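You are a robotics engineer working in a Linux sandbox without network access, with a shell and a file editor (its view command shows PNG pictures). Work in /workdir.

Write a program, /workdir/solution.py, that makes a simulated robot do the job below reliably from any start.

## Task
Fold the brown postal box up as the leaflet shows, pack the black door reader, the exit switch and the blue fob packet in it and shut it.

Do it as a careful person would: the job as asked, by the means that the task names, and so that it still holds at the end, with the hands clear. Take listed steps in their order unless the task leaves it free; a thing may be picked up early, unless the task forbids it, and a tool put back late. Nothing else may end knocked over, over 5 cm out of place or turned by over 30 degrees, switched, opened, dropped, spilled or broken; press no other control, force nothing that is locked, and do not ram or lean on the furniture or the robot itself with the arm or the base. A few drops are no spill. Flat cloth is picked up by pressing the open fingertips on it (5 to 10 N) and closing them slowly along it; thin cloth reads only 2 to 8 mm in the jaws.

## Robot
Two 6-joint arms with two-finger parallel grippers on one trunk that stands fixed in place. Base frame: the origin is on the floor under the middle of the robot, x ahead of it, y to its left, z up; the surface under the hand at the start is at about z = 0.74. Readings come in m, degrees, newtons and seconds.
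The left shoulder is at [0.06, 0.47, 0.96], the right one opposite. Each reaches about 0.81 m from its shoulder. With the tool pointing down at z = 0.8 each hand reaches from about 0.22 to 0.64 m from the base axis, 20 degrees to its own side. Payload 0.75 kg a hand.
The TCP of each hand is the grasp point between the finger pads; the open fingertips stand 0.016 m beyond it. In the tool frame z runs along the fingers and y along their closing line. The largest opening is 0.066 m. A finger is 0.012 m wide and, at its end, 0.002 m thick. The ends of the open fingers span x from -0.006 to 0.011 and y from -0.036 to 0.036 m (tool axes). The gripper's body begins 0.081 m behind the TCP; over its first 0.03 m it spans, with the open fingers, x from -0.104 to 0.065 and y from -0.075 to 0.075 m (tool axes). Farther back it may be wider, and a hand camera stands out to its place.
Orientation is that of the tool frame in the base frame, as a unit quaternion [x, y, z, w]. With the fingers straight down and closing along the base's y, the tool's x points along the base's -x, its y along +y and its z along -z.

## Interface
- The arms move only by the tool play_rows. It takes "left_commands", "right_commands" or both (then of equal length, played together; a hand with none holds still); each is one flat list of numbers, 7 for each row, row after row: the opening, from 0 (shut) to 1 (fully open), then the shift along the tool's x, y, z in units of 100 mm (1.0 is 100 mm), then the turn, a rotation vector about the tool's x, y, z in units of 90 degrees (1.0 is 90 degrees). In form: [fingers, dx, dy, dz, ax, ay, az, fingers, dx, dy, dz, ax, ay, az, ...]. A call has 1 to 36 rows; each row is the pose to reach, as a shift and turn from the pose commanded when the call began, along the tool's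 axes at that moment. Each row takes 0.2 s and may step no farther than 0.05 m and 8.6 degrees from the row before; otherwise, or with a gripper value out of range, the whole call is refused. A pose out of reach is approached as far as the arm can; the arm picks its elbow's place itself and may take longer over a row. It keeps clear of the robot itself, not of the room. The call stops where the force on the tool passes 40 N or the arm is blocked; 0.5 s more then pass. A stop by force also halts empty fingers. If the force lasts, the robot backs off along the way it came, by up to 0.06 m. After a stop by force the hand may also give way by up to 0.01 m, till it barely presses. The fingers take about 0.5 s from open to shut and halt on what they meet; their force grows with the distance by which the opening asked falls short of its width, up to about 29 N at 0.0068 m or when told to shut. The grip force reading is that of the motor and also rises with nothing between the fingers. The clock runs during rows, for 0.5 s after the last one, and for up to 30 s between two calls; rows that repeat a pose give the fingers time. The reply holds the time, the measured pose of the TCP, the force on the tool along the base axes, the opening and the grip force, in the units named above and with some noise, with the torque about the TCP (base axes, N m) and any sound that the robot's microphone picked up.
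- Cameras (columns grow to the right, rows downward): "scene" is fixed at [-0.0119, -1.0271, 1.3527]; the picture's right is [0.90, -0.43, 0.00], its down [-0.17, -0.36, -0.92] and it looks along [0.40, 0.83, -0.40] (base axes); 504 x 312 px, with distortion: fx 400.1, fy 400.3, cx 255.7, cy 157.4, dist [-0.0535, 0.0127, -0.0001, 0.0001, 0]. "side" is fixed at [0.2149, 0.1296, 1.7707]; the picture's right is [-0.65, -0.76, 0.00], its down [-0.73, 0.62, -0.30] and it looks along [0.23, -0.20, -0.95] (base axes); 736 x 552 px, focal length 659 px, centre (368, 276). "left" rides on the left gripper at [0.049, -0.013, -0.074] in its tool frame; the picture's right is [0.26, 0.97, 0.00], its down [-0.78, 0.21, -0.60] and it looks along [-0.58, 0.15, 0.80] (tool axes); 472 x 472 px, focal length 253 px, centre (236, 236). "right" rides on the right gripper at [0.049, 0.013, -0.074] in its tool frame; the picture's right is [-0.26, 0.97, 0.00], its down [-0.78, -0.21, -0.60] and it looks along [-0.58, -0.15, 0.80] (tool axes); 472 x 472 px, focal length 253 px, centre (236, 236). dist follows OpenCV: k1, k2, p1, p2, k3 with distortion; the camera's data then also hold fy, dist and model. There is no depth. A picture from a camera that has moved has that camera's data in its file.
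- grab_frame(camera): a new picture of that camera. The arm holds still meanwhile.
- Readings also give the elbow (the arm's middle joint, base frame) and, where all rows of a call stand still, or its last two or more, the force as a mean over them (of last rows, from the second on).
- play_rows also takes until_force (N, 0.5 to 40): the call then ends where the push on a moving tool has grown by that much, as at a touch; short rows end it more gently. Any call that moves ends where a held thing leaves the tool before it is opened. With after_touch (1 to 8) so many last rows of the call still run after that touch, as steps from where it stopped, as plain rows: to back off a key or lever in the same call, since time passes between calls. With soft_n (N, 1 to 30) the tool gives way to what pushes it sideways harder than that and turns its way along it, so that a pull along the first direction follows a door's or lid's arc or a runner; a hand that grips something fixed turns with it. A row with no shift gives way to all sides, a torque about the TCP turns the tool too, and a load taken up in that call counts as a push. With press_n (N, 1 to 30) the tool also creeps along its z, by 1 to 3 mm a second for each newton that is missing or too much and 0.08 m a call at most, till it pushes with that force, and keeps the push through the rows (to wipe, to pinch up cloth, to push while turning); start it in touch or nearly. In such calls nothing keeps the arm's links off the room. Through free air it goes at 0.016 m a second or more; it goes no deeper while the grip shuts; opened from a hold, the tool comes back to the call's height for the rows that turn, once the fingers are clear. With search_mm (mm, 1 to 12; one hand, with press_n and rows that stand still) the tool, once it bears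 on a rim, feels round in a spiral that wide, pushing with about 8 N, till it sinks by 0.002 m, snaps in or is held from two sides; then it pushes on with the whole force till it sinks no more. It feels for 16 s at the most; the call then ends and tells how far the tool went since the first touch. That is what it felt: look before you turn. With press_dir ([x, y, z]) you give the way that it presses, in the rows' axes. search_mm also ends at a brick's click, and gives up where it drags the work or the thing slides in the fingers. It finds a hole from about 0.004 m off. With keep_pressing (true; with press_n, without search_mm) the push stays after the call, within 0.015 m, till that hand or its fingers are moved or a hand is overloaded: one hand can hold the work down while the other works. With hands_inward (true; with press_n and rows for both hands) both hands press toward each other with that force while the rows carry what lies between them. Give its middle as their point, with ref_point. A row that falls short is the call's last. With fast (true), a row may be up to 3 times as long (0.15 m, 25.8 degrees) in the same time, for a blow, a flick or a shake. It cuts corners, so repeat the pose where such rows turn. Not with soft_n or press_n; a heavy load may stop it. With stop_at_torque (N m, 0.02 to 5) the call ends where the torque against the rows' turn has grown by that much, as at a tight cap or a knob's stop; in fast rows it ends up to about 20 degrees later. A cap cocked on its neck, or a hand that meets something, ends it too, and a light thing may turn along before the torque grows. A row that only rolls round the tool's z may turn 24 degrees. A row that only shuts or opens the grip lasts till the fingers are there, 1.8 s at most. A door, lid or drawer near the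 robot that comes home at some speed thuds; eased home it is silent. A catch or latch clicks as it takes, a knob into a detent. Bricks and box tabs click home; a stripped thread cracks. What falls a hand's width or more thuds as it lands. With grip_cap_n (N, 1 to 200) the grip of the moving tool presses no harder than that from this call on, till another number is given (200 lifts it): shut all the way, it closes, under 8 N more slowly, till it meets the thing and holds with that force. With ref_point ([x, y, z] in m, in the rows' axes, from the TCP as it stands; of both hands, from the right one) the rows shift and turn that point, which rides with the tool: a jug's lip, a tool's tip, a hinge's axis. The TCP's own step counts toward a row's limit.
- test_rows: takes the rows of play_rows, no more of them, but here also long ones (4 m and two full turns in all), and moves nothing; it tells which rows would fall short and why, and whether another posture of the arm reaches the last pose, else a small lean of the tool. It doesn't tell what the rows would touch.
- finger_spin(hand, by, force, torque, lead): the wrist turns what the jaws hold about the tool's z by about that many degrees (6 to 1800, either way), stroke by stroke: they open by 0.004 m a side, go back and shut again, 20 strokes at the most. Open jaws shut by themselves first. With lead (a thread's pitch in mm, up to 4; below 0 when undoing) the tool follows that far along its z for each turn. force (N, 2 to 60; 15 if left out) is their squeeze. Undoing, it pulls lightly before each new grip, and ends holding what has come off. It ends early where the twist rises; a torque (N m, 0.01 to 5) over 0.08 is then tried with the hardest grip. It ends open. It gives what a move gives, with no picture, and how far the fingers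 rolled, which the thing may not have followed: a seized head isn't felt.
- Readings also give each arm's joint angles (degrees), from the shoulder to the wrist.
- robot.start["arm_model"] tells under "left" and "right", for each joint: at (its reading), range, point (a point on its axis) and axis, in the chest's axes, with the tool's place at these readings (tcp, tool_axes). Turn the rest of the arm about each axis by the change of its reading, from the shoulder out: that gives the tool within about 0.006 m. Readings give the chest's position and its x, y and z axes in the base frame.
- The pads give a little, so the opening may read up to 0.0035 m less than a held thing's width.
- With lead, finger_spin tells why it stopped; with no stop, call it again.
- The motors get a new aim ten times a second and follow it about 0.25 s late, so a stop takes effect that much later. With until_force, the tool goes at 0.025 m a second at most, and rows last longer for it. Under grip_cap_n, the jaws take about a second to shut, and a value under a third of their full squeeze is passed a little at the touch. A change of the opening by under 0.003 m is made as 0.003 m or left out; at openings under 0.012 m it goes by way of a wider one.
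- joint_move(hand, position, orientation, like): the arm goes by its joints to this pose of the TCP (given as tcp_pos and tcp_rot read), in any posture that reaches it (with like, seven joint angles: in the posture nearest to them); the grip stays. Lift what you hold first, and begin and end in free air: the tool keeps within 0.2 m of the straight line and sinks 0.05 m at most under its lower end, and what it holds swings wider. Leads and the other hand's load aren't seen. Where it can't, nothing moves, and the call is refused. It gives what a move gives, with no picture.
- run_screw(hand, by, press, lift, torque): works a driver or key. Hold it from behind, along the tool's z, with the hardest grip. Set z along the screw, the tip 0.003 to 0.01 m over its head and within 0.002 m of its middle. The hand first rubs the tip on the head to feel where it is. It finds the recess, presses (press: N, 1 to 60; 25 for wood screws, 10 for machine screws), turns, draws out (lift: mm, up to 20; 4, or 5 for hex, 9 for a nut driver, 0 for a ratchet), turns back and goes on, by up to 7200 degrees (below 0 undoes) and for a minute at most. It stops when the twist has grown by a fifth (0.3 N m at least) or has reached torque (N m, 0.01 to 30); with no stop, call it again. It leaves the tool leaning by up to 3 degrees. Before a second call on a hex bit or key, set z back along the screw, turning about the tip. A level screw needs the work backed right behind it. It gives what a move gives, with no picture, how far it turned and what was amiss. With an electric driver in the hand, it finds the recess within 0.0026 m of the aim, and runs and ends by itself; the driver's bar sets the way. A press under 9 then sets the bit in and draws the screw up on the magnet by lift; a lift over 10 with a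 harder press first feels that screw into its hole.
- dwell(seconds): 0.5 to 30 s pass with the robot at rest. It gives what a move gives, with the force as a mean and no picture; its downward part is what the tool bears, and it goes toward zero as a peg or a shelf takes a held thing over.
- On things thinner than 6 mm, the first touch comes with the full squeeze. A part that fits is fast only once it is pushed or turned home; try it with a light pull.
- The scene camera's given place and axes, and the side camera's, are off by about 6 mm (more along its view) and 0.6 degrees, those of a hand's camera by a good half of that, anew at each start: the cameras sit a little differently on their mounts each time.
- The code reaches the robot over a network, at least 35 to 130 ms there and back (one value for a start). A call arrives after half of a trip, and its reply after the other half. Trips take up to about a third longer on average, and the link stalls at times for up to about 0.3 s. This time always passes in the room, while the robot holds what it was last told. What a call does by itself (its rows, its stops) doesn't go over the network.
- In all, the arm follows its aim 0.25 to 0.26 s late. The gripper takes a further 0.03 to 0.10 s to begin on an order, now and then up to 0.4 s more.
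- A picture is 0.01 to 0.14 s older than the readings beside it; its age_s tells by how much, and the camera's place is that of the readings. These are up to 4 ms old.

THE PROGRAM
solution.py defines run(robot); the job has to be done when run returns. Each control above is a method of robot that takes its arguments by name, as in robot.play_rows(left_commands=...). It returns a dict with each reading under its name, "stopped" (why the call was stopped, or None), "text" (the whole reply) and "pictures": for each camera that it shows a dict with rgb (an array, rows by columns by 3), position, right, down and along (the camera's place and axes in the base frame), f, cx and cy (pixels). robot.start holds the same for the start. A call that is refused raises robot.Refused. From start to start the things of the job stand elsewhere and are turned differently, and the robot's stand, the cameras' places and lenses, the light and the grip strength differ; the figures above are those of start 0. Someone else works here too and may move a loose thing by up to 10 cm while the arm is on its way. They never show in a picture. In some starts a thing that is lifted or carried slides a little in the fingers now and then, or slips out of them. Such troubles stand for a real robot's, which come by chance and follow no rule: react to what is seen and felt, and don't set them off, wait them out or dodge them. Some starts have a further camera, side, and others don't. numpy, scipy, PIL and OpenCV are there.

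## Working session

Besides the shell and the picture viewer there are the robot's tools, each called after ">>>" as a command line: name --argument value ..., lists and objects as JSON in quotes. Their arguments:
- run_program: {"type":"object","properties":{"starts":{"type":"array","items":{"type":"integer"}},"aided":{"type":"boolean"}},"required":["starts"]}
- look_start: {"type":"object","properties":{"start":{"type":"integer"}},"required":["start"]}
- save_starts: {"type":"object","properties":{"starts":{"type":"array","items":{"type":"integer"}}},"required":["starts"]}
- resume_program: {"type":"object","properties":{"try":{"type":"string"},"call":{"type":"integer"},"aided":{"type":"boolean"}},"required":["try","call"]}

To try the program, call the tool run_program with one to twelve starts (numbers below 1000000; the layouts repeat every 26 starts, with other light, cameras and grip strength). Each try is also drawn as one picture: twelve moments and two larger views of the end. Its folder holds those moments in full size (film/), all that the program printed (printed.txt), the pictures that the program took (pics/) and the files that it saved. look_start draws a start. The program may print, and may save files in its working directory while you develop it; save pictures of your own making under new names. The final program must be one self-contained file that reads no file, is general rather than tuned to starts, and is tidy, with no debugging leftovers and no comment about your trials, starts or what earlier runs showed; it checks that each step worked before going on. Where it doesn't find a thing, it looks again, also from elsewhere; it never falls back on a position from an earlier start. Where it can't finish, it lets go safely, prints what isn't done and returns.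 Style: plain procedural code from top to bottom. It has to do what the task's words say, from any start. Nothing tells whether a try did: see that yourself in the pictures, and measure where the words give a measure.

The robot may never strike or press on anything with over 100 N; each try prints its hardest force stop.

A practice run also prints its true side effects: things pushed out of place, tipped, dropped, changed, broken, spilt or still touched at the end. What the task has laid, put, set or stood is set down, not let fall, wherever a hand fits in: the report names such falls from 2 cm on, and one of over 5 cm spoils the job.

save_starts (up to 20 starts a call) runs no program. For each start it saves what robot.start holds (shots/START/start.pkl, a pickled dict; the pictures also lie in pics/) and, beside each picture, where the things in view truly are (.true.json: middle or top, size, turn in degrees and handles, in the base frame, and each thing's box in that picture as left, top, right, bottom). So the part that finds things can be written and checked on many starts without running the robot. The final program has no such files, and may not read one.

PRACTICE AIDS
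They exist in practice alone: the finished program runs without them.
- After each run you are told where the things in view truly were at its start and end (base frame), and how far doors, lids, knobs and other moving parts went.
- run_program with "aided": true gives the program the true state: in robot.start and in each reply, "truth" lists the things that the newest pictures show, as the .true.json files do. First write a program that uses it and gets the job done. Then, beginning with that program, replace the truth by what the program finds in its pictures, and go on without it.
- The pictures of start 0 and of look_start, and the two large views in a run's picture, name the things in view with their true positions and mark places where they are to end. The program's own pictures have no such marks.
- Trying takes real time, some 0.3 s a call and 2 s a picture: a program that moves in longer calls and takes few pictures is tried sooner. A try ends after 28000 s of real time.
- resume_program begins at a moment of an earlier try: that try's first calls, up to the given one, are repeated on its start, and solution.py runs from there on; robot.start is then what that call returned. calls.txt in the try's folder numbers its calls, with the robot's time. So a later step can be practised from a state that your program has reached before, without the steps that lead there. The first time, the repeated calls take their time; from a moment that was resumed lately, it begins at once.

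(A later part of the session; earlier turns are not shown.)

>>> run_program --starts '[156,157,158,159,160,161,162,163,164,165,166,167]' --aided true

```text
start 156: the program ran to its end; ended at 1090 s after 539 calls; force stops 0; side effects: none; picture: runs/071_start156/film.png
truly, at the start (base frame, m): brown postal box middle [0.5, 0.2, 0.741], turned -180.0 degrees; black door reader middle [0.563, -0.262, 0.757], turned -89.0 degrees; brown postal box inside top [0.5, 0.198, 0.743], turned -180.0 degrees; exit switch middle [0.478, -0.264, 0.757], turned -89.0 degrees; blue fob packet middle [0.395, -0.266, 0.756], turned -89.0 degrees; brown postal box right back ear middle [0.385, 0.094, 0.741], turned to 0.0 degrees (shut 90.0, open 0.0); brown postal box right lid wing middle [0.395, -0.01, 0.741], turned to 0.0 degrees (shut 90.0, open 0.0); brown postal box right side middle [0.384, 0.2, 0.741], turned to 0.0 degrees (shut 90.0, open 0.0); brown postal box back wall middle [0.5, 0.094, 0.741], turned to -0.0 degrees (shut 90.0, open 0.0); brown postal box lid middle [0.5, -0.007, 0.741], turned to 0.0 degrees (shut 90.0, open 0.0); brown postal box lid flap middle [0.5, -0.103, 0.741], turned to 0.0 degrees (shut 90.0, open 0.0); order board middle [0.473, -0.264, 0.744], turned -89.0 degrees; brown postal box right front ear middle [0.384, 0.307, 0.741], turned to -0.0 degrees (shut 90.0, open 0.0); brown postal box front wall middle [0.5, 0.305, 0.741], turned to -0.0 degrees (shut 90.0, open 0.0); brown postal box left back ear middle [0.615, 0.094, 0.741], turned to 0.0 degrees (shut 90.0, open 0.0); brown postal box left lid wing middle [0.605, -0.01, 0.741], turned to 0.0 degrees (shut 90.0, open 0.0)
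truly, at the end (base frame, m): brown postal box middle [0.375, 0.059, 0.741], turned -180.0 degrees; black door reader middle [0.371, 0.011, 0.752], turned -179.0 degrees; exit switch middle [0.411, 0.076, 0.752], turned -90.0 degrees; blue fob packet middle [0.344, 0.072, 0.751], turned -90.0 degrees; order board middle [0.474, -0.264, 0.744], turned -89.0 degrees; brown postal box wall top middle [0.375, 0.137, 0.79], turned to 90.3 degrees (shut 90.0, open 0.0); brown postal box right front ear middle [0.313, 0.137, 0.766], turned to 89.6 degrees (shut 90.0, open 0.0); brown postal box front wall middle [0.375, 0.14, 0.766], turned to 89.4 degrees (shut 90.0, open 0.0); brown postal box inner wall middle [0.375, 0.133, 0.766], turned to 88.8 degrees (shut 90.0, open 0.0); brown postal box lid flap middle [0.375, 0.129, 0.77], turned to 86.9 degrees (shut 90.0, open 0.0); brown postal box left front ear middle [0.437, 0.137, 0.766], turned to 89.6 degrees (shut 90.0, open 0.0); brown postal box lid middle [0.375, 0.051, 0.789], turned to 92.7 degrees (shut 90.0, open 0.0); brown postal box right lid wing middle [0.288, 0.054, 0.771], turned to 90.3 degrees (shut 90.0, open 0.0); brown postal box right side middle [0.283, 0.058, 0.766], turned to 89.9 degrees (shut 90.0, open 0.0); brown postal box back wall middle [0.375, -0.024, 0.766], turned to 87.4 degrees (shut 90.0, open 0.0); brown postal box left lid wing middle [0.461, 0.055, 0.771], turned to 93.2 degrees (shut 90.0, open 0.0)
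truly, parts that move: brown postal box right back ear turns from 90 (shut) to 0 (open) degrees: 0 at the start, -51.9 to 154.5 on the way, 89.5 at the end; brown postal box right lid wing turns from 90 (shut) to 0 (open) degrees: 0 at the start, 0 to 160.7 on the way, 90.3 at the end; brown postal box right side turns from 90 (shut) to 0 (open) degrees: 0 at the start, -0.1 to 152.8 on the way, 89.9 at the end; brown postal box back wall turns from 90 (shut) to 0 (open) degrees: -0 at the start, -1 to 90.5 on the way, 87.4 at the end; brown postal box lid turns from 90 (shut) to 0 (open) degrees: 0 at the start, -0.8 to 93.1 on the way, 92.7 at the end; brown postal box lid flap turns from 90 (shut) to 0 (open) degrees: 0 at the start, 0 to 129.3 on the way, 86.9 at the end; brown postal box right front ear turns from 90 (shut) to 0 (open) degrees: -0 at the start, -52 to 151.7 on the way, 89.6 at the end; brown postal box front wall turns from 90 (shut) to 0 (open) degrees: -0 at the start, -0.3 to 90.5 on the way, 89.4 at the end

start 157: the program ran to its end; ended at 1124 s after 559 calls; force stops 0; side effects: none; picture: runs/071_start157/film.png
truly, at the start (base frame, m): brown postal box middle [0.35, 0.15, 0.741], turned -180.0 degrees; black door reader middle [0.336, -0.398, 0.757], turned 177.0 degrees; brown postal box inside top [0.35, 0.148, 0.743], turned -180.0 degrees; exit switch middle [0.34, -0.313, 0.757], turned 177.0 degrees; blue fob packet middle [0.344, -0.23, 0.756], turned 177.0 degrees; brown postal box back wall middle [0.35, 0.044, 0.741], turned to -0.0 degrees (shut 90.0, open 0.0); order board middle [0.34, -0.308, 0.744], turned 177.0 degrees; brown postal box right back ear middle [0.235, 0.044, 0.741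], turned to 0.0 degrees (shut 90.0, open 0.0); brown postal box left back ear middle [0.465, 0.044, 0.741], turned to 0.0 degrees (shut 90.0, open 0.0); brown postal box right side middle [0.234, 0.15, 0.741], turned to 0.0 degrees (shut 90.0, open 0.0); brown postal box lid middle [0.35, -0.057, 0.741], turned to 0.0 degrees (shut 90.0, open 0.0); brown postal box left side middle [0.466, 0.15, 0.741], turned to 0.0 degrees (shut 90.0, open 0.0); brown postal box lid flap middle [0.35, -0.153, 0.741], turned to 0.0 degrees (shut 90.0, open 0.0); brown postal box right lid wing middle [0.245, -0.06, 0.741], turned to 0.0 degrees (shut 90.0, open 0.0); brown postal box front wall middle [0.35, 0.255, 0.741], turned to -0.0 degrees (shut 90.0, open 0.0); brown postal box left lid wing middle [0.455, -0.06, 0.741], turned to 0.0 degrees (shut 90.0, open 0.0)
truly, at the end (base frame, m): brown postal box middle [0.386, 0.058, 0.741], turned -180.0 degrees; black door reader middle [0.387, 0.012, 0.752], turned -179.0 degrees; brown postal box inside top [0.386, 0.056, 0.743], turned -180.0 degrees; exit switch middle [0.415, 0.084, 0.752], turned -91.0 degrees; blue fob packet middle [0.355, 0.076, 0.751], turned -90.0 degrees; order board middle [0.34, -0.308, 0.744], turned 177.0 degrees; brown postal box wall top middle [0.386, 0.137, 0.79], turned to 87.8 degrees (shut 90.0, open 0.0); brown postal box right front ear middle [0.323, 0.136, 0.766], turned to 89.6 degrees (shut 90.0, open 0.0); brown postal box front wall middle [0.386, 0.14, 0.766], turned to 89.4 degrees (shut 90.0, open 0.0); brown postal box inner wall middle [0.386, 0.133, 0.766], turned to 91.3 degrees (shut 90.0, open 0.0); brown postal box lid flap middle [0.386, 0.128, 0.767], turned to 86.2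 degrees (shut 90.0, open 0.0); brown postal box left front ear middle [0.448, 0.137, 0.766], turned to 89.6 degrees (shut 90.0, open 0.0); brown postal box lid middle [0.386, 0.051, 0.788], turned to 93.5 degrees (shut 90.0, open 0.0); brown postal box right side middle [0.294, 0.058, 0.766], turned to 90.0 degrees (shut 90.0, open 0.0); brown postal box right lid wing middle [0.299, 0.053, 0.77], turned to 90.8 degrees (shut 90.0, open 0.0); brown postal box back wall middle [0.386, -0.025, 0.766], turned to 87.5 degrees (shut 90.0, open 0.0)
truly, parts that move: brown postal box back wall turns from 90 (shut) to 0 (open) degrees: -0 at the start, -0.2 to 90.5 on the way, 87.5 at the end; brown postal box right back ear turns from 90 (shut) to 0 (open) degrees: 0 at the start, -69.3 to 154.4 on the way, 90 at the end; brown postal box left back ear turns from 90 (shut) to 0 (open) degrees: 0 at the start, -75.1 to 154.8 on the way, 89.6 at the end; brown postal box right side turns from 90 (shut) to 0 (open) degrees: 0 at the start, 0 to 157.9 on the way, 90 at the end; brown postal box lid turns from 90 (shut) to 0 (open) degrees: 0 at the start, 0 to 93.6 on the way, 93.5 at the end; brown postal box left side turns from 90 (shut) to 0 (open) degrees: 0 at the start, 0 to 159.8 on the way, 90 at the end; brown postal box lid flap turns from 90 (shut) to 0 (open) degrees: 0 at the start, 0 to 125.3 on the way, 86.2 at the end; brown postal box right lid wing turns from 90 (shut) to 0 (open) degrees: 0 at the start, 0 to 160 on the way, 90.8 at the end

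start 158: the program ran to its end; ended at 1395 s after 680 calls; force stops 2, the hardest at 44 N; side effects: none; picture: runs/071_start158/film.png
truly, at the start (base frame, m): brown postal box middle [0.4, 0.2, 0.741], turned -180.0 degrees; black door reader middle [0.482, -0.244, 0.757], turned -73.0 degrees; brown postal box inside top [0.4, 0.198, 0.743], turned -180.0 degrees; exit switch middle [0.401, -0.269, 0.757], turned -73.0 degrees; blue fob packet middle [0.322, -0.293, 0.756], turned -73.0 degrees; brown postal box lid flap middle [0.4, -0.103, 0.741], turned to 0.0 degrees (shut 90.0, open 0.0); brown postal box right lid wing middle [0.295, -0.01, 0.741], turned to 0.0 degrees (shut 90.0, open 0.0); order board middle [0.396, -0.27, 0.744], turned -73.0 degrees; brown postal box lid middle [0.4, -0.007, 0.741], turned to 0.0 degrees (shut 90.0, open 0.0); brown postal box right back ear middle [0.285, 0.094, 0.741], turned to 0.0 degrees (shut 90.0, open 0.0); brown postal box right side middle [0.284, 0.2, 0.741], turned to 0.0 degrees (shut 90.0, open 0.0); brown postal box back wall middle [0.4, 0.094, 0.741], turned to -0.0 degrees (shut 90.0, open 0.0); brown postal box left lid wing middle [0.505, -0.01, 0.741], turned to 0.0 degrees (shut 90.0, open 0.0); brown postal box right front ear middle [0.284, 0.307, 0.741], turned to -0.0 degrees (shut 90.0, open 0.0); brown postal box front wall middle [0.4, 0.305, 0.741], turned to -0.0 degrees (shut 90.0, open 0.0); brown postal box left back ear middle [0.515, 0.094, 0.741], turned to 0.0 degrees (shut 90.0, open 0.0)
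truly, at the end (base frame, m): brown postal box middle [0.382, 0.141, 0.741], turned -162.0 degrees; black door reader middle [0.394, 0.102, 0.752], turned -162.0 degrees; brown postal box inside top [0.382, 0.14, 0.743], turned -162.0 degrees; exit switch middle [0.408, 0.171, 0.752], turned -72.0 degrees; blue fob packet middle [0.351, 0.148, 0.751], turned -72.0 degrees; brown postal box wall top middle [0.357, 0.216, 0.79], turned to 89.5 degrees (shut 90.0, open 0.0); order board middle [0.396, -0.27, 0.744], turned -73.0 degrees; brown postal box front wall middle [0.356, 0.219, 0.766], turned to 89.4 degrees (shut 90.0, open 0.0); brown postal box inner wall middle [0.358, 0.212, 0.766], turned to 89.7 degrees (shut 90.0, open 0.0); brown postal box left front ear middle [0.416, 0.235, 0.765], turned to 89.6 degrees (shut 90.0, open 0.0); brown postal box right front ear middle [0.299, 0.196, 0.765], turned to 89.6 degrees (shut 90.0, open 0.0); brown postal box left side middle [0.468, 0.17, 0.766], turned to 91.6 degrees (shut 90.0, open 0.0); brown postal box lid flap middle [0.409, 0.059, 0.935], turned to 75.4 degrees (shut 90.0, open 0.0); brown postal box right side middle [0.296, 0.112, 0.766], turned to 91.5 degrees (shut 90.0, open 0.0); brown postal box left lid wing middle [0.493, 0.083, 0.857], turned to 91.3 degrees (shut 90.0, open 0.0); brown postal box right lid wing middle [0.328, 0.028, 0.857], turned to 89.6 degrees (shut 90.0, open 0.0)
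truly, parts that move: brown postal box lid flap turns from 90 (shut) to 0 (open) degrees: 0 at the start, 0 to 128 on the way, 75.4 at the end; brown postal box right lid wing turns from 90 (shut) to 0 (open) degrees: 0 at the start, 0 to 156.3 on the way, 89.6 at the end; brown postal box lid turns from 90 (shut) to 0 (open) degrees: 0 at the start, -1.1 to 79.8 on the way, 42.4 at the end; brown postal box right back ear turns from 90 (shut) to 0 (open) degrees: 0 at the start, -68.5 to 153 on the way, 90.2 at the end; brown postal box right side turns from 90 (shut) to 0 (open) degrees: 0 at the start, 0 to 157.7 on the way, 91.5 at the end; brown postal box back wall turns from 90 (shut) to 0 (open) degrees: -0 at the start, -0.7 to 90.5 on the way, 50.2 at the end; brown postal box left lid wing turns from 90 (shut) to 0 (open) degrees: 0 at the start, 0 to 167.2 on the way, 91.3 at the end; brown postal box right front ear turns from 90 (shut) to 0 (open) degrees: -0 at the start, -68.5 to 155.6 on the way, 89.6 at the end

start 159: the program ran to its end; ended at 1262 s after 636 calls; force stops 0; side effects: none; picture: runs/071_start159/film.png
truly, at the start (base frame, m): brown postal box middle [0.45, 0.05, 0.741], turned -180.0 degrees; black door reader middle [0.522, -0.401, 0.757], turned -90.0 degrees; brown postal box inside top [0.45, 0.048, 0.743], turned -180.0 degrees; exit switch middle [0.437, -0.401, 0.757], turned -90.0 degrees; blue fob packet middle [0.354, -0.4, 0.756], turned -90.0 degrees; order board middle [0.432, -0.401, 0.744], turned -90.0 degrees; brown postal box lid flap middle [0.45, -0.253, 0.741], turned to 0.0 degrees (shut 90.0, open 0.0); brown postal box right side middle [0.334, 0.05, 0.741], turned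 to 0.0 degrees (shut 90.0, open 0.0); brown postal box right lid wing middle [0.345, -0.16, 0.741], turned to 0.0 degrees (shut 90.0, open 0.0); brown postal box right back ear middle [0.335, -0.056, 0.741], turned to 0.0 degrees (shut 90.0, open 0.0); brown postal box lid middle [0.45, -0.157, 0.741], turned to 0.0 degrees (shut 90.0, open 0.0); brown postal box right front ear middle [0.334, 0.157, 0.741], turned to -0.0 degrees (shut 90.0, open 0.0); brown postal box back wall middle [0.45, -0.056, 0.741], turned to -0.0 degrees (shut 90.0, open 0.0); brown postal box left lid wing middle [0.555, -0.16, 0.741], turned to 0.0 degrees (shut 90.0, open 0.0); brown postal box front wall middle [0.45, 0.155, 0.741], turned to -0.0 degrees (shut 90.0, open 0.0); brown postal box wall top middle [0.45, 0.183, 0.741], turned to -0.0 degrees (shut 90.0, open 0.0)
truly, at the end (base frame, m): brown postal box middle [0.378, 0.057, 0.741], turned 179.0 degrees; black door reader middle [0.379, 0.011, 0.752], turned -180.0 degrees; exit switch middle [0.412, 0.079, 0.752], turned -92.0 degrees; blue fob packet middle [0.35, 0.078, 0.751], turned -91.0 degrees; order board middle [0.432, -0.4, 0.744], turned -90.0 degrees; brown postal box wall top middle [0.379, 0.136, 0.789], turned to 90.7 degrees (shut 90.0, open 0.0); brown postal box right front ear middle [0.317, 0.136, 0.766], turned to 89.6 degrees (shut 90.0, open 0.0); brown postal box front wall middle [0.379, 0.139, 0.766], turned to 89.4 degrees (shut 90.0, open 0.0); brown postal box lid flap middle [0.379, 0.127, 0.773], turned to 87.9 degrees (shut 90.0, open 0.0); brown postal box inner wall middle [0.379, 0.132, 0.766], turned to 88.4 degrees (shut 90.0, open 0.0); brown postal box left front ear middle [0.442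, 0.135, 0.765], turned to 89.6 degrees (shut 90.0, open 0.0); brown postal box lid middle [0.378, 0.05, 0.791], turned to 91.5 degrees (shut 90.0, open 0.0); brown postal box right lid wing middle [0.291, 0.054, 0.773], turned to 89.9 degrees (shut 90.0, open 0.0); brown postal box right side middle [0.287, 0.058, 0.766], turned to 90.0 degrees (shut 90.0, open 0.0); brown postal box back wall middle [0.377, -0.026, 0.766], turned to 87.3 degrees (shut 90.0, open 0.0); brown postal box left lid wing middle [0.462, 0.052, 0.773], turned to 98.9 degrees (shut 90.0, open 0.0)
truly, parts that move: brown postal box lid flap turns from 90 (shut) to 0 (open) degrees: 0 at the start, 0 to 125.6 on the way, 87.9 at the end; brown postal box right side turns from 90 (shut) to 0 (open) degrees: 0 at the start, 0 to 157.8 on the way, 90 at the end; brown postal box right lid wing turns from 90 (shut) to 0 (open) degrees: 0 at the start, 0 to 160.8 on the way, 89.9 at the end; brown postal box right back ear turns from 90 (shut) to 0 (open) degrees: 0 at the start, -69.1 to 153.6 on the way, 89.8 at the end; brown postal box lid turns from 90 (shut) to 0 (open) degrees: 0 at the start, -0.9 to 91.5 on the way, 91.5 at the end; brown postal box right front ear turns from 90 (shut) to 0 (open) degrees: -0 at the start, -69.1 to 150.8 on the way, 89.6 at the end; brown postal box back wall turns from 90 (shut) to 0 (open) degrees: -0 at the start, -0.8 to 90.5 on the way, 87.3 at the end; brown postal box left lid wing turns from 90 (shut) to 0 (open) degrees: 0 at the start, 0 to 170 on the way, 98.9 at the end

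start 160: the program ran to its end; ended at 1063 s after 523 calls; force stops 0; side effects: none; picture: runs/071_start160/film.png
truly, at the start (base frame, m): brown postal box middle [0.35, 0.1, 0.741], turned -180.0 degrees; black door reader middle [0.435, -0.419, 0.757], turned -109.0 degrees; brown postal box inside top [0.35, 0.098, 0.743], turned -180.0 degrees; exit switch middle [0.355, -0.392, 0.757], turned -109.0 degrees; blue fob packet middle [0.276, -0.365, 0.756], turned -109.0 degrees; order board middle [0.35, -0.39, 0.744], turned -109.0 degrees; brown postal box lid flap middle [0.35, -0.203, 0.741], turned to 0.0 degrees (shut 90.0, open 0.0); brown postal box right back ear middle [0.235, -0.006, 0.741], turned to 0.0 degrees (shut 90.0, open 0.0); brown postal box back wall middle [0.35, -0.006, 0.741], turned to -0.0 degrees (shut 90.0, open 0.0); brown postal box right side middle [0.234, 0.1, 0.741], turned to 0.0 degrees (shut 90.0, open 0.0); brown postal box right lid wing middle [0.245, -0.11, 0.741], turned to 0.0 degrees (shut 90.0, open 0.0); brown postal box lid middle [0.35, -0.107, 0.741], turned to 0.0 degrees (shut 90.0, open 0.0); brown postal box left back ear middle [0.465, -0.006, 0.741], turned to 0.0 degrees (shut 90.0, open 0.0); brown postal box left side middle [0.466, 0.1, 0.741], turned to 0.0 degrees (shut 90.0, open 0.0); brown postal box front wall middle [0.35, 0.205, 0.741], turned to -0.0 degrees (shut 90.0, open 0.0); brown postal box right front ear middle [0.234, 0.207, 0.741], turned to -0.0 degrees (shut 90.0, open 0.0)
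truly, at the end (base frame, m): brown postal box middle [0.381, 0.064, 0.741], turned 179.0 degrees; black door reader middle [0.379, 0.018, 0.752], turned 179.0 degrees; brown postal box inside top [0.381, 0.062, 0.743], turned 179.0 degrees; exit switch middle [0.413, 0.086, 0.752], turned -92.0 degrees; blue fob packet middle [0.349, 0.08, 0.751], turned -91.0 degrees; order board middle [0.35, -0.39, 0.744], turned -109.0 degrees; brown postal box wall top middle [0.382, 0.142, 0.79], turned to 90.3 degrees (shut 90.0, open 0.0); brown postal box right front ear middle [0.32, 0.143, 0.765], turned to 89.6 degrees (shut 90.0, open 0.0); brown postal box front wall middle [0.382, 0.145, 0.766], turned to 89.4 degrees (shut 90.0, open 0.0); brown postal box inner wall middle [0.382, 0.138, 0.766], turned to 88.9 degrees (shut 90.0, open 0.0); brown postal box lid flap middle [0.382, 0.134, 0.77], turned to 87.1 degrees (shut 90.0, open 0.0); brown postal box left front ear middle [0.445, 0.141, 0.766], turned to 89.6 degrees (shut 90.0, open 0.0); brown postal box lid middle [0.381, 0.057, 0.79], turned to 92.5 degrees (shut 90.0, open 0.0); brown postal box right lid wing middle [0.294, 0.061, 0.771], turned to 91.0 degrees (shut 90.0, open 0.0); brown postal box right side middle [0.289, 0.066, 0.766], turned to 90.2 degrees (shut 90.0, open 0.0); brown postal box back wall middle [0.379, -0.019, 0.766], turned to 87.4 degrees (shut 90.0, open 0.0)
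truly, parts that move: brown postal box lid flap turns from 90 (shut) to 0 (open) degrees: 0 at the start, 0 to 124.1 on the way, 87.1 at the end; brown postal box right back ear turns from 90 (shut) to 0 (open) degrees: 0 at the start, -68.5 to 154.3 on the way, 89.4 at the end; brown postal box back wall turns from 90 (shut) to 0 (open) degrees: -0 at the start, -1 to 90.5 on the way, 87.4 at the end; brown postal box right side turns from 90 (shut) to 0 (open) degrees: 0 at the start, 0 to 157.7 on the way, 90.2 at the end; brown postal box right lid wing turns from 90 (shut) to 0 (open) degrees: 0 at the start, 0 to 162.7 on the way, 91 at the end; brown postal box lid turns from 90 (shut) to 0 (open) degrees: 0 at the start, -0.2 to 92.5 on the way, 92.5 at the end; brown postal box left back ear turns from 90 (shut) to 0 (open) degrees: 0 at the start, -73.5 to 152 on the way, 89.4 at the end; brown postal box left side turns from 90 (shut) to 0 (open) degrees: 0 at the start, 0 to 159.3 on the way, 90 at the end

start 161: the program ran to its end; ended at 1058 s after 514 calls; force stops 0; side effects: none; picture: runs/071_start161/film.png
truly, at the start (base frame, m): brown postal box middle [0.35, 0.15, 0.741], turned -180.0 degrees; black door reader middle [0.241, -0.305, 0.757], turned 81.0 degrees; brown postal box inside top [0.35, 0.148, 0.743], turned -180.0 degrees; exit switch middle [0.325, -0.318, 0.757], turned 81.0 degrees; blue fob packet middle [0.407, -0.33, 0.756], turned 81.0 degrees; order board middle [0.33, -0.318, 0.744], turned 81.0 degrees; brown postal box lid flap middle [0.35, -0.153, 0.741], turned to 0.0 degrees (shut 90.0, open 0.0); brown postal box back wall middle [0.35, 0.044, 0.741], turned to -0.0 degrees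 (shut 90.0, open 0.0); brown postal box left back ear middle [0.465, 0.044, 0.741], turned to 0.0 degrees (shut 90.0, open 0.0); brown postal box right back ear middle [0.235, 0.044, 0.741], turned to 0.0 degrees (shut 90.0, open 0.0); brown postal box lid middle [0.35, -0.057, 0.741], turned to 0.0 degrees (shut 90.0, open 0.0); brown postal box left side middle [0.466, 0.15, 0.741], turned to 0.0 degrees (shut 90.0, open 0.0); brown postal box right side middle [0.234, 0.15, 0.741], turned to 0.0 degrees (shut 90.0, open 0.0); brown postal box left lid wing middle [0.455, -0.06, 0.741], turned to 0.0 degrees (shut 90.0, open 0.0); brown postal box right lid wing middle [0.245, -0.06, 0.741], turned to 0.0 degrees (shut 90.0, open 0.0); brown postal box front wall middle [0.35, 0.255, 0.741], turned to -0.0 degrees (shut 90.0, open 0.0)
truly, at the end (base frame, m): brown postal box middle [0.379, 0.058, 0.741], turned 179.0 degrees; black door reader middle [0.381, 0.014, 0.752], turned -2.0 degrees; brown postal box inside top [0.379, 0.057, 0.743], turned 179.0 degrees; exit switch middle [0.41, 0.083, 0.752], turned 87.0 degrees; blue fob packet middle [0.35, 0.078, 0.751], turned 87.0 degrees; order board middle [0.33, -0.318, 0.744], turned 81.0 degrees; brown postal box wall top middle [0.381, 0.137, 0.79], turned to 88.1 degrees (shut 90.0, open 0.0); brown postal box right front ear middle [0.319, 0.138, 0.766], turned to 89.6 degrees (shut 90.0, open 0.0); brown postal box front wall middle [0.381, 0.14, 0.766], turned to 89.4 degrees (shut 90.0, open 0.0); brown postal box lid flap middle [0.381, 0.129, 0.775], turned to 88.5 degrees (shut 90.0, open 0.0); brown postal box inner wall middle [0.381, 0.133, 0.766], turned to 91.0 degrees (shut 90.0, open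 0.0); brown postal box left front ear middle [0.443, 0.135, 0.766], turned to 89.6 degrees (shut 90.0, open 0.0); brown postal box lid middle [0.379, 0.051, 0.792], turned to 90.7 degrees (shut 90.0, open 0.0); brown postal box right lid wing middle [0.293, 0.057, 0.774], turned to 91.0 degrees (shut 90.0, open 0.0); brown postal box right side middle [0.288, 0.061, 0.766], turned to 90.0 degrees (shut 90.0, open 0.0); brown postal box back wall middle [0.377, -0.024, 0.766], turned to 87.2 degrees (shut 90.0, open 0.0)
truly, parts that move: brown postal box lid flap turns from 90 (shut) to 0 (open) degrees: 0 at the start, 0 to 128.3 on the way, 88.5 at the end; brown postal box back wall turns from 90 (shut) to 0 (open) degrees: -0 at the start, -0.9 to 90.5 on the way, 87.2 at the end; brown postal box left back ear turns from 90 (shut) to 0 (open) degrees: 0 at the start, -72.5 to 153 on the way, 89.4 at the end; brown postal box right back ear turns from 90 (shut) to 0 (open) degrees: 0 at the start, -65 to 153.5 on the way, 89.5 at the end; brown postal box lid turns from 90 (shut) to 0 (open) degrees: 0 at the start, 0 to 90.7 on the way, 90.7 at the end; brown postal box left side turns from 90 (shut) to 0 (open) degrees: 0 at the start, 0 to 159 on the way, 90 at the end; brown postal box right side turns from 90 (shut) to 0 (open) degrees: 0 at the start, 0 to 156.6 on the way, 90 at the end; brown postal box left lid wing turns from 90 (shut) to 0 (open) degrees: 0 at the start, 0 to 155.3 on the way, 91.7 at the end

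start 162: the program ran to its end; ended at 1154 s after 559 calls; force stops 0; side effects: none; picture: runs/071_start162/film.png
truly, at the start (base frame, m): brown postal box middle [0.45, 0.1, 0.741], turned -180.0 degrees; black door reader middle [0.522, -0.362, 0.757], turned -91.0 degrees; brown postal box inside top [0.45, 0.098, 0.743], turned -180.0 degrees; exit switch middle [0.437, -0.36, 0.757], turned -91.0 degrees; blue fob packet middle [0.354, -0.359, 0.756], turned -91.0 degrees; order board middle [0.432, -0.36, 0.744], turned -91.0 degrees; brown postal box right side middle [0.334, 0.1, 0.741], turned to 0.0 degrees (shut 90.0, open 0.0); brown postal box right back ear middle [0.335, -0.006, 0.741], turned to 0.0 degrees (shut 90.0, open 0.0); brown postal box lid flap middle [0.45, -0.203, 0.741], turned to 0.0 degrees (shut 90.0, open 0.0); brown postal box right front ear middle [0.334, 0.207, 0.741], turned to -0.0 degrees (shut 90.0, open 0.0); brown postal box right lid wing middle [0.345, -0.11, 0.741], turned to 0.0 degrees (shut 90.0, open 0.0); brown postal box back wall middle [0.45, -0.006, 0.741], turned to -0.0 degrees (shut 90.0, open 0.0); brown postal box lid middle [0.45, -0.107, 0.741], turned to 0.0 degrees (shut 90.0, open 0.0); brown postal box front wall middle [0.45, 0.205, 0.741], turned to -0.0 degrees (shut 90.0, open 0.0); brown postal box wall top middle [0.45, 0.233, 0.741], turned to -0.0 degrees (shut 90.0, open 0.0); brown postal box left lid wing middle [0.555, -0.11, 0.741], turned to 0.0 degrees (shut 90.0, open 0.0)
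truly, at the end (base frame, m): brown postal box middle [0.372, 0.053, 0.741], turned 179.0 degrees; black door reader middle [0.371, 0.006, 0.752], turned 179.0 degrees; brown postal box inside top [0.372, 0.051, 0.743], turned 179.0 degrees; exit switch middle [0.406, 0.078, 0.752], turned -91.0 degrees; blue fob packet middle [0.344, 0.07, 0.751], turned -91.0 degrees; order board middle [0.432, -0.36, 0.744], turned -91.0 degrees; brown postal box wall top middle [0.373, 0.132, 0.79], turned to 90.6 degrees (shut 90.0, open 0.0); brown postal box right front ear middle [0.31, 0.132, 0.766], turned to 89.6 degrees (shut 90.0, open 0.0); brown postal box front wall middle [0.373, 0.135, 0.766], turned to 89.4 degrees (shut 90.0, open 0.0); brown postal box inner wall middle [0.373, 0.128, 0.766], turned to 88.6 degrees (shut 90.0, open 0.0); brown postal box lid flap middle [0.373, 0.123, 0.77], turned to 87.0 degrees (shut 90.0, open 0.0); brown postal box left front ear middle [0.435, 0.131, 0.766], turned to 89.6 degrees (shut 90.0, open 0.0); brown postal box lid middle [0.372, 0.046, 0.79], turned to 92.5 degrees (shut 90.0, open 0.0); brown postal box right lid wing middle [0.285, 0.05, 0.771], turned to 90.4 degrees (shut 90.0, open 0.0); brown postal box back wall middle [0.371, -0.03, 0.766], turned to 87.4 degrees (shut 90.0, open 0.0); brown postal box right side middle [0.28, 0.054, 0.766], turned to 90.0 degrees (shut 90.0, open 0.0)
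truly, parts that move: brown postal box right side turns from 90 (shut) to 0 (open) degrees: 0 at the start, 0 to 154.5 on the way, 90 at the end; brown postal box right back ear turns from 90 (shut) to 0 (open) degrees: 0 at the start, -58.2 to 152.9 on the way, 89.9 at the end; brown postal box lid flap turns from 90 (shut) to 0 (open) degrees: 0 at the start, 0 to 129 on the way, 87 at the end; brown postal box right front ear turns from 90 (shut) to 0 (open) degrees: -0 at the start, -58.3 to 149.3 on the way, 89.6 at the end; brown postal box right lid wing turns from 90 (shut) to 0 (open) degrees: 0 at the start, 0 to 155.9 on the way, 90.4 at the end; brown postal box back wall turns from 90 (shut) to 0 (open) degrees: -0 at the start, -1.3 to 90.5 on the way, 87.4 at the end; brown postal box lid turns from 90 (shut) to 0 (open) degrees: 0 at the start, -0.9 to 92.8 on the way, 92.5 at the end; brown postal box front wall turns from 90 (shut) to 0 (open) degrees: -0 at the start, -0.4 to 90.4 on the way, 89.4 at the end

start 163: the program ran to its end; ended at 1296 s after 670 calls; force stops 0; side effects: none; picture: runs/071_start163/film.png
truly, at the start (base frame, m): brown postal box middle [0.35, 0.1, 0.741], turned -180.0 degrees; black door reader middle [0.453, -0.353, 0.757], turned -92.0 degrees; brown postal box inside top [0.35, 0.098, 0.743], turned -180.0 degrees; exit switch middle [0.368, -0.351, 0.757], turned -92.0 degrees; blue fob packet middle [0.285, -0.348, 0.756], turned -92.0 degrees; brown postal box back wall middle [0.35, -0.006, 0.741], turned to -0.0 degrees (shut 90.0, open 0.0); brown postal box left back ear middle [0.465, -0.006, 0.741], turned to 0.0 degrees (shut 90.0, open 0.0); brown postal box right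 back ear middle [0.235, -0.006, 0.741], turned to 0.0 degrees (shut 90.0, open 0.0); brown postal box left side middle [0.466, 0.1, 0.741], turned to 0.0 degrees (shut 90.0, open 0.0); brown postal box right side middle [0.234, 0.1, 0.741], turned to 0.0 degrees (shut 90.0, open 0.0); brown postal box lid middle [0.35, -0.107, 0.741], turned to 0.0 degrees (shut 90.0, open 0.0); brown postal box front wall middle [0.35, 0.205, 0.741], turned to -0.0 degrees (shut 90.0, open 0.0); order board middle [0.363, -0.351, 0.744], turned -92.0 degrees; brown postal box left lid wing middle [0.455, -0.11, 0.741], turned to 0.0 degrees (shut 90.0, open 0.0); brown postal box right lid wing middle [0.245, -0.11, 0.741], turned to 0.0 degrees (shut 90.0, open 0.0); brown postal box wall top middle [0.35, 0.233, 0.741], turned to -0.0 degrees (shut 90.0, open 0.0)
truly, at the end (base frame, m): brown postal box middle [0.398, 0.114, 0.741], turned -148.0 degrees; black door reader middle [0.427, 0.07, 0.752], turned -151.0 degrees; brown postal box inside top [0.398, 0.113, 0.743], turned -148.0 degrees; exit switch middle [0.417, 0.146, 0.752], turned -62.0 degrees; blue fob packet middle [0.358, 0.121, 0.751], turned -60.0 degrees; order board middle [0.363, -0.351, 0.744], turned -92.0 degrees; brown postal box wall top middle [0.356, 0.181, 0.79], turned to 89.0 degrees (shut 90.0, open 0.0); brown postal box left front ear middle [0.409, 0.214, 0.766], turned to 89.6 degrees (shut 90.0, open 0.0); brown postal box front wall middle [0.354, 0.183, 0.766], turned to 89.4 degrees (shut 90.0, open 0.0); brown postal box inner wall middle [0.358, 0.177, 0.766], turned to 90.1 degrees (shut 90.0, open 0.0); brown postal box right front ear middle [0.303, 0.148, 0.766], turned to 89.6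 degrees (shut 90.0, open 0.0); brown postal box right lid wing middle [0.404, -0.059, 0.85], turned to 91.0 degrees (shut 90.0, open 0.0); brown postal box left side middle [0.475, 0.163, 0.766], turned to 89.9 degrees (shut 90.0, open 0.0); brown postal box lid flap middle [0.502, -0.053, 0.911], turned to 76.5 degrees (shut 90.0, open 0.0); brown postal box right side middle [0.32, 0.066, 0.766], turned to 90.0 degrees (shut 90.0, open 0.0); brown postal box lid middle [0.484, -0.024, 0.836], turned to 7.8 degrees (shut 90.0, open 0.0)
truly, parts that move: brown postal box back wall turns from 90 (shut) to 0 (open) degrees: -0 at the start, -0.8 to 90.5 on the way, 44.5 at the end; brown postal box left back ear turns from 90 (shut) to 0 (open) degrees: 0 at the start, -73.6 to 152.4 on the way, 89.2 at the end; brown postal box right back ear turns from 90 (shut) to 0 (open) degrees: 0 at the start, -72.5 to 152.8 on the way, 90 at the end; brown postal box left side turns from 90 (shut) to 0 (open) degrees: 0 at the start, 0 to 159.3 on the way, 89.9 at the end; brown postal box right side turns from 90 (shut) to 0 (open) degrees: 0 at the start, 0 to 159 on the way, 90 at the end; brown postal box lid turns from 90 (shut) to 0 (open) degrees: 0 at the start, -0.8 to 16.4 on the way, 7.8 at the end; brown postal box front wall turns from 90 (shut) to 0 (open) degrees: -0 at the start, -1.5 to 90.5 on the way, 89.4 at the end; brown postal box left lid wing turns from 90 (shut) to 0 (open) degrees: 0 at the start, 0 to 165.1 on the way, 97 at the end

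start 164: the program ran to its end; ended at 1184 s after 600 calls; force stops 0; side effects: none; picture: runs/071_start164/film.png
truly, at the start (base frame, m): brown postal box middle [0.35, 0.05, 0.741], turned -180.0 degrees; black door reader middle [0.425, -0.371, 0.757], turned -84.0 degrees; brown postal box inside top [0.35, 0.048, 0.743], turned -180.0 degrees; exit switch middle [0.341, -0.38, 0.757], turned -84.0 degrees; blue fob packet middle [0.258, -0.389, 0.756], turned -84.0 degrees; order board middle [0.336, -0.381, 0.744], turned -84.0 degrees; brown postal box right back ear middle [0.235, -0.056, 0.741], turned to 0.0 degrees (shut 90.0, open 0.0); brown postal box back wall middle [0.35, -0.056, 0.741], turned to -0.0 degrees (shut 90.0, open 0.0); brown postal box right side middle [0.234, 0.05, 0.741], turned to 0.0 degrees (shut 90.0, open 0.0); brown postal box right lid wing middle [0.245, -0.16, 0.741], turned to 0.0 degrees (shut 90.0, open 0.0); brown postal box lid flap middle [0.35, -0.253, 0.741], turned to 0.0 degrees (shut 90.0, open 0.0); brown postal box lid middle [0.35, -0.157, 0.741], turned to 0.0 degrees (shut 90.0, open 0.0); brown postal box right front ear middle [0.234, 0.157, 0.741], turned to -0.0 degrees (shut 90.0, open 0.0); brown postal box front wall middle [0.35, 0.155, 0.741], turned to -0.0 degrees (shut 90.0, open 0.0); brown postal box left back ear middle [0.465, -0.056, 0.741], turned to 0.0 degrees (shut 90.0, open 0.0); brown postal box left side middle [0.466, 0.05, 0.741], turned to 0.0 degrees (shut 90.0, open 0.0)
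truly, at the end (base frame, m): brown postal box middle [0.376, 0.057, 0.741], turned -179.0 degrees; black door reader middle [0.385, 0.016, 0.752], turned 179.0 degrees; brown postal box inside top [0.376, 0.055, 0.743], turned -179.0 degrees; exit switch middle [0.41, 0.083, 0.752], turned -90.0 degrees; blue fob packet middle [0.345, 0.08, 0.751], turned -90.0 degrees; order board middle [0.336, -0.381, 0.744], turned -84.0 degrees; brown postal box wall top middle [0.375, 0.136, 0.79], turned to 87.7 degrees (shut 90.0, open 0.0); brown postal box front wall middle [0.375, 0.139, 0.766], turned to 89.4 degrees (shut 90.0, open 0.0); brown postal box right front ear middle [0.312, 0.135, 0.766], turned to 89.6 degrees (shut 90.0, open 0.0); brown postal box inner wall middle [0.375, 0.132, 0.766], turned to 91.4 degrees (shut 90.0, open 0.0); brown postal box lid flap middle [0.375, 0.127, 0.766], turned to 85.7 degrees (shut 90.0, open 0.0); brown postal box left front ear middle [0.437, 0.136, 0.766], turned to 89.6 degrees (shut 90.0, open 0.0); brown postal box lid middle [0.376, 0.05, 0.787], turned to 94.0 degrees (shut 90.0, open 0.0); brown postal box right side middle [0.284, 0.056, 0.766], turned to 89.9 degrees (shut 90.0, open 0.0); brown postal box back wall middle [0.377, -0.026, 0.766], turned to 87.5 degrees (shut 90.0, open 0.0); brown postal box right back ear middle [0.312, -0.022, 0.765], turned to 89.8 degrees (shut 90.0, open 0.0)
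truly, parts that move: brown postal box right back ear turns from 90 (shut) to 0 (open) degrees: 0 at the start, -71.4 to 154.5 on the way, 89.8 at the end; brown postal box back wall turns from 90 (shut) to 0 (open) degrees: -0 at the start, -1 to 90.5 on the way, 87.5 at the end; brown postal box right side turns from 90 (shut) to 0 (open) degrees: 0 at the start, 0 to 158.5 on the way, 89.9 at the end; brown postal box right lid wing turns from 90 (shut) to 0 (open) degrees: 0 at the start, 0 to 160.9 on the way, 91.3 at the end; brown postal box lid flap turns from 90 (shut) to 0 (open) degrees: 0 at the start, 0 to 124.5 on the way, 85.7 at the end; brown postal box lid turns from 90 (shut) to 0 (open) degrees: 0 at the start, -1 to 94 on the way, 94 at the end; brown postal box right front ear turns from 90 (shut) to 0 (open) degrees: -0 at the start, -71.4 to 152.8 on the way, 89.6 at the end; brown postal box front wall turns from 90 (shut) to 0 (open) degrees: -0 at the start, -0.7 to 90.6 on the way, 89.4 at the end

start 165: the program ran to its end; ended at 1029 s after 507 calls; force stops 0; side effects: none; picture: runs/071_start165/film.png
truly, at the start (base frame, m): brown postal box middle [0.4, 0.15, 0.741], turned -180.0 degrees; black door reader middle [0.469, -0.346, 0.757], turned -106.0 degrees; brown postal box inside top [0.4, 0.148, 0.743], turned -180.0 degrees; exit switch middle [0.387, -0.323, 0.757], turned -106.0 degrees; blue fob packet middle [0.307, -0.301, 0.756], turned -106.0 degrees; brown postal box back wall middle [0.4, 0.044, 0.741], turned to -0.0 degrees (shut 90.0, open 0.0); brown postal box right back ear middle [0.285, 0.044, 0.741], turned to 0.0 degrees (shut 90.0, open 0.0); brown postal box right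 side middle [0.284, 0.15, 0.741], turned to 0.0 degrees (shut 90.0, open 0.0); brown postal box lid middle [0.4, -0.057, 0.741], turned to 0.0 degrees (shut 90.0, open 0.0); brown postal box right lid wing middle [0.295, -0.06, 0.741], turned to 0.0 degrees (shut 90.0, open 0.0); brown postal box left back ear middle [0.515, 0.044, 0.741], turned to 0.0 degrees (shut 90.0, open 0.0); brown postal box left side middle [0.516, 0.15, 0.741], turned to 0.0 degrees (shut 90.0, open 0.0); brown postal box left lid wing middle [0.505, -0.06, 0.741], turned to 0.0 degrees (shut 90.0, open 0.0); brown postal box lid flap middle [0.4, -0.153, 0.741], turned to 0.0 degrees (shut 90.0, open 0.0); brown postal box front wall middle [0.4, 0.255, 0.741], turned to -0.0 degrees (shut 90.0, open 0.0); brown postal box right front ear middle [0.284, 0.257, 0.741], turned to -0.0 degrees (shut 90.0, open 0.0)
truly, at the end (base frame, m): brown postal box middle [0.374, 0.056, 0.741], turned 179.0 degrees; black door reader middle [0.369, 0.011, 0.752], turned 180.0 degrees; brown postal box inside top [0.374, 0.055, 0.743], turned 179.0 degrees; exit switch middle [0.404, 0.077, 0.752], turned -92.0 degrees; blue fob packet middle [0.343, 0.073, 0.751], turned -92.0 degrees; order board middle [0.382, -0.322, 0.744], turned -106.0 degrees; brown postal box wall top middle [0.376, 0.135, 0.789], turned to 90.6 degrees (shut 90.0, open 0.0); brown postal box right front ear middle [0.313, 0.136, 0.766], turned to 89.6 degrees (shut 90.0, open 0.0); brown postal box front wall middle [0.376, 0.138, 0.766], turned to 89.4 degrees (shut 90.0, open 0.0); brown postal box lid flap middle [0.375, 0.126, 0.775], turned to 88.4 degrees (shut 90.0, open 0.0); brown postal box inner wall middle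 [0.375, 0.131, 0.766], turned to 88.6 degrees (shut 90.0, open 0.0); brown postal box left front ear middle [0.438, 0.134, 0.766], turned to 89.6 degrees (shut 90.0, open 0.0); brown postal box lid middle [0.374, 0.049, 0.792], turned to 90.8 degrees (shut 90.0, open 0.0); brown postal box right lid wing middle [0.287, 0.054, 0.774], turned to 90.6 degrees (shut 90.0, open 0.0); brown postal box right side middle [0.283, 0.058, 0.766], turned to 90.0 degrees (shut 90.0, open 0.0); brown postal box back wall middle [0.373, -0.027, 0.766], turned to 87.2 degrees (shut 90.0, open 0.0)
truly, parts that move: brown postal box back wall turns from 90 (shut) to 0 (open) degrees: -0 at the start, -1 to 90.5 on the way, 87.2 at the end; brown postal box right back ear turns from 90 (shut) to 0 (open) degrees: 0 at the start, -69.7 to 154.5 on the way, 89.8 at the end; brown postal box right side turns from 90 (shut) to 0 (open) degrees: 0 at the start, 0 to 158 on the way, 90 at the end; brown postal box lid turns from 90 (shut) to 0 (open) degrees: 0 at the start, -0.8 to 90.9 on the way, 90.8 at the end; brown postal box right lid wing turns from 90 (shut) to 0 (open) degrees: 0 at the start, 0 to 159.2 on the way, 90.6 at the end; brown postal box left back ear turns from 90 (shut) to 0 (open) degrees: 0 at the start, -72.9 to 152.5 on the way, 89.4 at the end; brown postal box left side turns from 90 (shut) to 0 (open) degrees: 0 at the start, 0 to 159.1 on the way, 90 at the end; brown postal box left lid wing turns from 90 (shut) to 0 (open) degrees: 0 at the start, 0 to 162.4 on the way, 96.3 at the end

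start 166: the program ran to its end; ended at 1184 s after 599 calls; force stops 0; side effects: none; picture: runs/071_start166/film.png
truly, at the start (base frame, m): brown postal box middle [0.45, 0.15, 0.741], turned -180.0 degrees; black door reader middle [0.536, -0.307, 0.757], turned -96.0 degrees; brown postal box inside top [0.45, 0.148, 0.743], turned -180.0 degrees; exit switch middle [0.452, -0.298, 0.757], turned -96.0 degrees; blue fob packet middle [0.369, -0.289, 0.756], turned -96.0 degrees; brown postal box right back ear middle [0.335, 0.044, 0.741], turned to 0.0 degrees (shut 90.0, open 0.0); brown postal box right side middle [0.334, 0.15, 0.741], turned to 0.0 degrees (shut 90.0, open 0.0); order board middle [0.447, -0.297, 0.744], turned -96.0 degrees; brown postal box lid flap middle [0.45, -0.153, 0.741], turned to 0.0 degrees (shut 90.0, open 0.0); brown postal box right lid wing middle [0.345, -0.06, 0.741], turned to 0.0 degrees (shut 90.0, open 0.0); brown postal box right front ear middle [0.334, 0.257, 0.741], turned to -0.0 degrees (shut 90.0, open 0.0); brown postal box back wall middle [0.45, 0.044, 0.741], turned to -0.0 degrees (shut 90.0, open 0.0); brown postal box lid middle [0.45, -0.057, 0.741], turned to 0.0 degrees (shut 90.0, open 0.0); brown postal box front wall middle [0.45, 0.255, 0.741], turned to -0.0 degrees (shut 90.0, open 0.0); brown postal box wall top middle [0.45, 0.283, 0.741], turned to -0.0 degrees (shut 90.0, open 0.0); brown postal box inner wall middle [0.45, 0.31, 0.741], turned to 0.0 degrees (shut 90.0, open 0.0)
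truly, at the end (base frame, m): brown postal box middle [0.375, 0.058, 0.741], turned 180.0 degrees; black door reader middle [0.37, 0.014, 0.752], turned 179.0 degrees; exit switch middle [0.405, 0.076, 0.752], turned -92.0 degrees; blue fob packet middle [0.34, 0.075, 0.751], turned -90.0 degrees; order board middle [0.447, -0.297, 0.744], turned -96.0 degrees; brown postal box wall top middle [0.375, 0.136, 0.79], turned to 89.9 degrees (shut 90.0, open 0.0); brown postal box right front ear middle [0.313, 0.136, 0.766], turned to 89.6 degrees (shut 90.0, open 0.0); brown postal box front wall middle [0.375, 0.139, 0.766], turned to 89.4 degrees (shut 90.0, open 0.0); brown postal box lid flap middle [0.375, 0.128, 0.772], turned to 87.6 degrees (shut 90.0, open 0.0); brown postal box inner wall middle [0.375, 0.132, 0.766], turned to 89.3 degrees (shut 90.0, open 0.0); brown postal box left front ear middle [0.437, 0.136, 0.765], turned to 89.6 degrees (shut 90.0, open 0.0); brown postal box lid middle [0.375, 0.05, 0.79], turned to 91.9 degrees (shut 90.0, open 0.0); brown postal box right lid wing middle [0.288, 0.054, 0.772], turned to 90.6 degrees (shut 90.0, open 0.0); brown postal box right side middle [0.283, 0.058, 0.766], turned to 89.9 degrees (shut 90.0, open 0.0); brown postal box back wall middle [0.374, -0.025, 0.766], turned to 87.3 degrees (shut 90.0, open 0.0); brown postal box left back ear middle [0.439, -0.021, 0.765], turned to 89.4 degrees (shut 90.0, open 0.0)
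truly, parts that move: brown postal box right back ear turns from 90 (shut) to 0 (open) degrees: 0 at the start, -70.4 to 153.8 on the way, 89.4 at the end; brown postal box right side turns from 90 (shut) to 0 (open) degrees: 0 at the start, 0 to 158.2 on the way, 89.9 at the end; brown postal box lid flap turns from 90 (shut) to 0 (open) degrees: 0 at the start, 0 to 130.3 on the way, 87.6 at the end; brown postal box right lid wing turns from 90 (shut) to 0 (open) degrees: 0 at the start, 0 to 160.4 on the way, 90.6 at the end; brown postal box right front ear turns from 90 (shut) to 0 (open) degrees: -0 at the start, -70.4 to 153.1 on the way, 89.6 at the end; brown postal box back wall turns from 90 (shut) to 0 (open) degrees: -0 at the start, -0.2 to 90.5 on the way, 87.3 at the end; brown postal box lid turns from 90 (shut) to 0 (open) degrees: 0 at the start, -0.8 to 91.9 on the way, 91.9 at the end; brown postal box front wall turns from 90 (shut) to 0 (open) degrees: -0 at the start, -0.2 to 90.5 on the way, 89.4 at the end

start 167: the program ran to its end; ended at 1187 s after 568 calls; force stops 0; side effects: none; picture: runs/071_start167/film.png
truly, at the start (base frame, m): brown postal box middle [0.395, 0.096, 0.741], turned 180.0 degrees; black door reader middle [0.488, -0.347, 0.757], turned -89.0 degrees; brown postal box inside top [0.395, 0.094, 0.743], turned 180.0 degrees; exit switch middle [0.403, -0.348, 0.757], turned -89.0 degrees; blue fob packet middle [0.32, -0.349, 0.756], turned -89.0 degrees; order board middle [0.398, -0.348, 0.744], turned -89.0 degrees; brown postal box right back ear middle [0.279, -0.009, 0.741], turned to 0.0 degrees (shut 90.0, open 0.0); brown postal box right side middle [0.28, 0.096, 0.741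], turned to 0.0 degrees (shut 90.0, open 0.0); brown postal box lid flap middle [0.394, -0.207, 0.741], turned to 0.0 degrees (shut 90.0, open 0.0); brown postal box back wall middle [0.395, -0.01, 0.741], turned to -0.0 degrees (shut 90.0, open 0.0); brown postal box right lid wing middle [0.289, -0.113, 0.741], turned to 0.0 degrees (shut 90.0, open 0.0); brown postal box lid middle [0.394, -0.111, 0.741], turned to 0.0 degrees (shut 90.0, open 0.0); brown postal box right front ear middle [0.281, 0.204, 0.741], turned to -0.0 degrees (shut 90.0, open 0.0); brown postal box left back ear middle [0.51, -0.01, 0.741], turned to 0.0 degrees (shut 90.0, open 0.0); brown postal box front wall middle [0.396, 0.201, 0.741], turned to -0.0 degrees (shut 90.0, open 0.0); brown postal box left side middle [0.511, 0.095, 0.741], turned to 0.0 degrees (shut 90.0, open 0.0)
truly, at the end (base frame, m): brown postal box middle [0.382, 0.052, 0.741], turned -179.0 degrees; black door reader middle [0.384, 0.008, 0.752], turned -179.0 degrees; brown postal box inside top [0.382, 0.051, 0.743], turned -179.0 degrees; exit switch middle [0.416, 0.078, 0.752], turned -89.0 degrees; blue fob packet middle [0.355, 0.071, 0.751], turned -89.0 degrees; order board middle [0.399, -0.348, 0.744], turned -89.0 degrees; brown postal box wall top middle [0.381, 0.131, 0.79], turned to 90.5 degrees (shut 90.0, open 0.0); brown postal box front wall middle [0.38, 0.134, 0.766], turned to 89.4 degrees (shut 90.0, open 0.0); brown postal box inner wall middle [0.381, 0.127, 0.766], turned to 88.7 degrees (shut 90.0, open 0.0); brown postal box lid flap middle [0.381, 0.122, 0.766], turned to 85.7 degrees (shut 90.0, open 0.0); brown postal box left front ear middle [0.443, 0.132, 0.766], turned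 to 89.6 degrees (shut 90.0, open 0.0); brown postal box lid middle [0.382, 0.045, 0.787], turned to 94.0 degrees (shut 90.0, open 0.0); brown postal box right side middle [0.29, 0.051, 0.766], turned to 90.0 degrees (shut 90.0, open 0.0); brown postal box right lid wing middle [0.295, 0.047, 0.769], turned to 90.8 degrees (shut 90.0, open 0.0); brown postal box right back ear middle [0.318, -0.027, 0.765], turned to 89.4 degrees (shut 90.0, open 0.0); brown postal box back wall middle [0.383, -0.03, 0.766], turned to 87.5 degrees (shut 90.0, open 0.0)
truly, parts that move: brown postal box right back ear turns from 90 (shut) to 0 (open) degrees: 0 at the start, -72 to 152.6 on the way, 89.4 at the end; brown postal box right side turns from 90 (shut) to 0 (open) degrees: 0 at the start, 0 to 158.7 on the way, 90 at the end; brown postal box lid flap turns from 90 (shut) to 0 (open) degrees: 0 at the start, 0 to 131.2 on the way, 85.7 at the end; brown postal box back wall turns from 90 (shut) to 0 (open) degrees: -0 at the start, -0.3 to 90.5 on the way, 87.5 at the end; brown postal box right lid wing turns from 90 (shut) to 0 (open) degrees: 0 at the start, 0 to 156.8 on the way, 90.8 at the end; brown postal box lid turns from 90 (shut) to 0 (open) degrees: 0 at the start, -0.8 to 94.2 on the way, 94 at the end; brown postal box right front ear turns from 90 (shut) to 0 (open) degrees: -0 at the start, -72.1 to 152.3 on the way, 89.6 at the end; brown postal box left back ear turns from 90 (shut) to 0 (open) degrees: 0 at the start, -73.5 to 152.2 on the way, 89.4 at the end
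```

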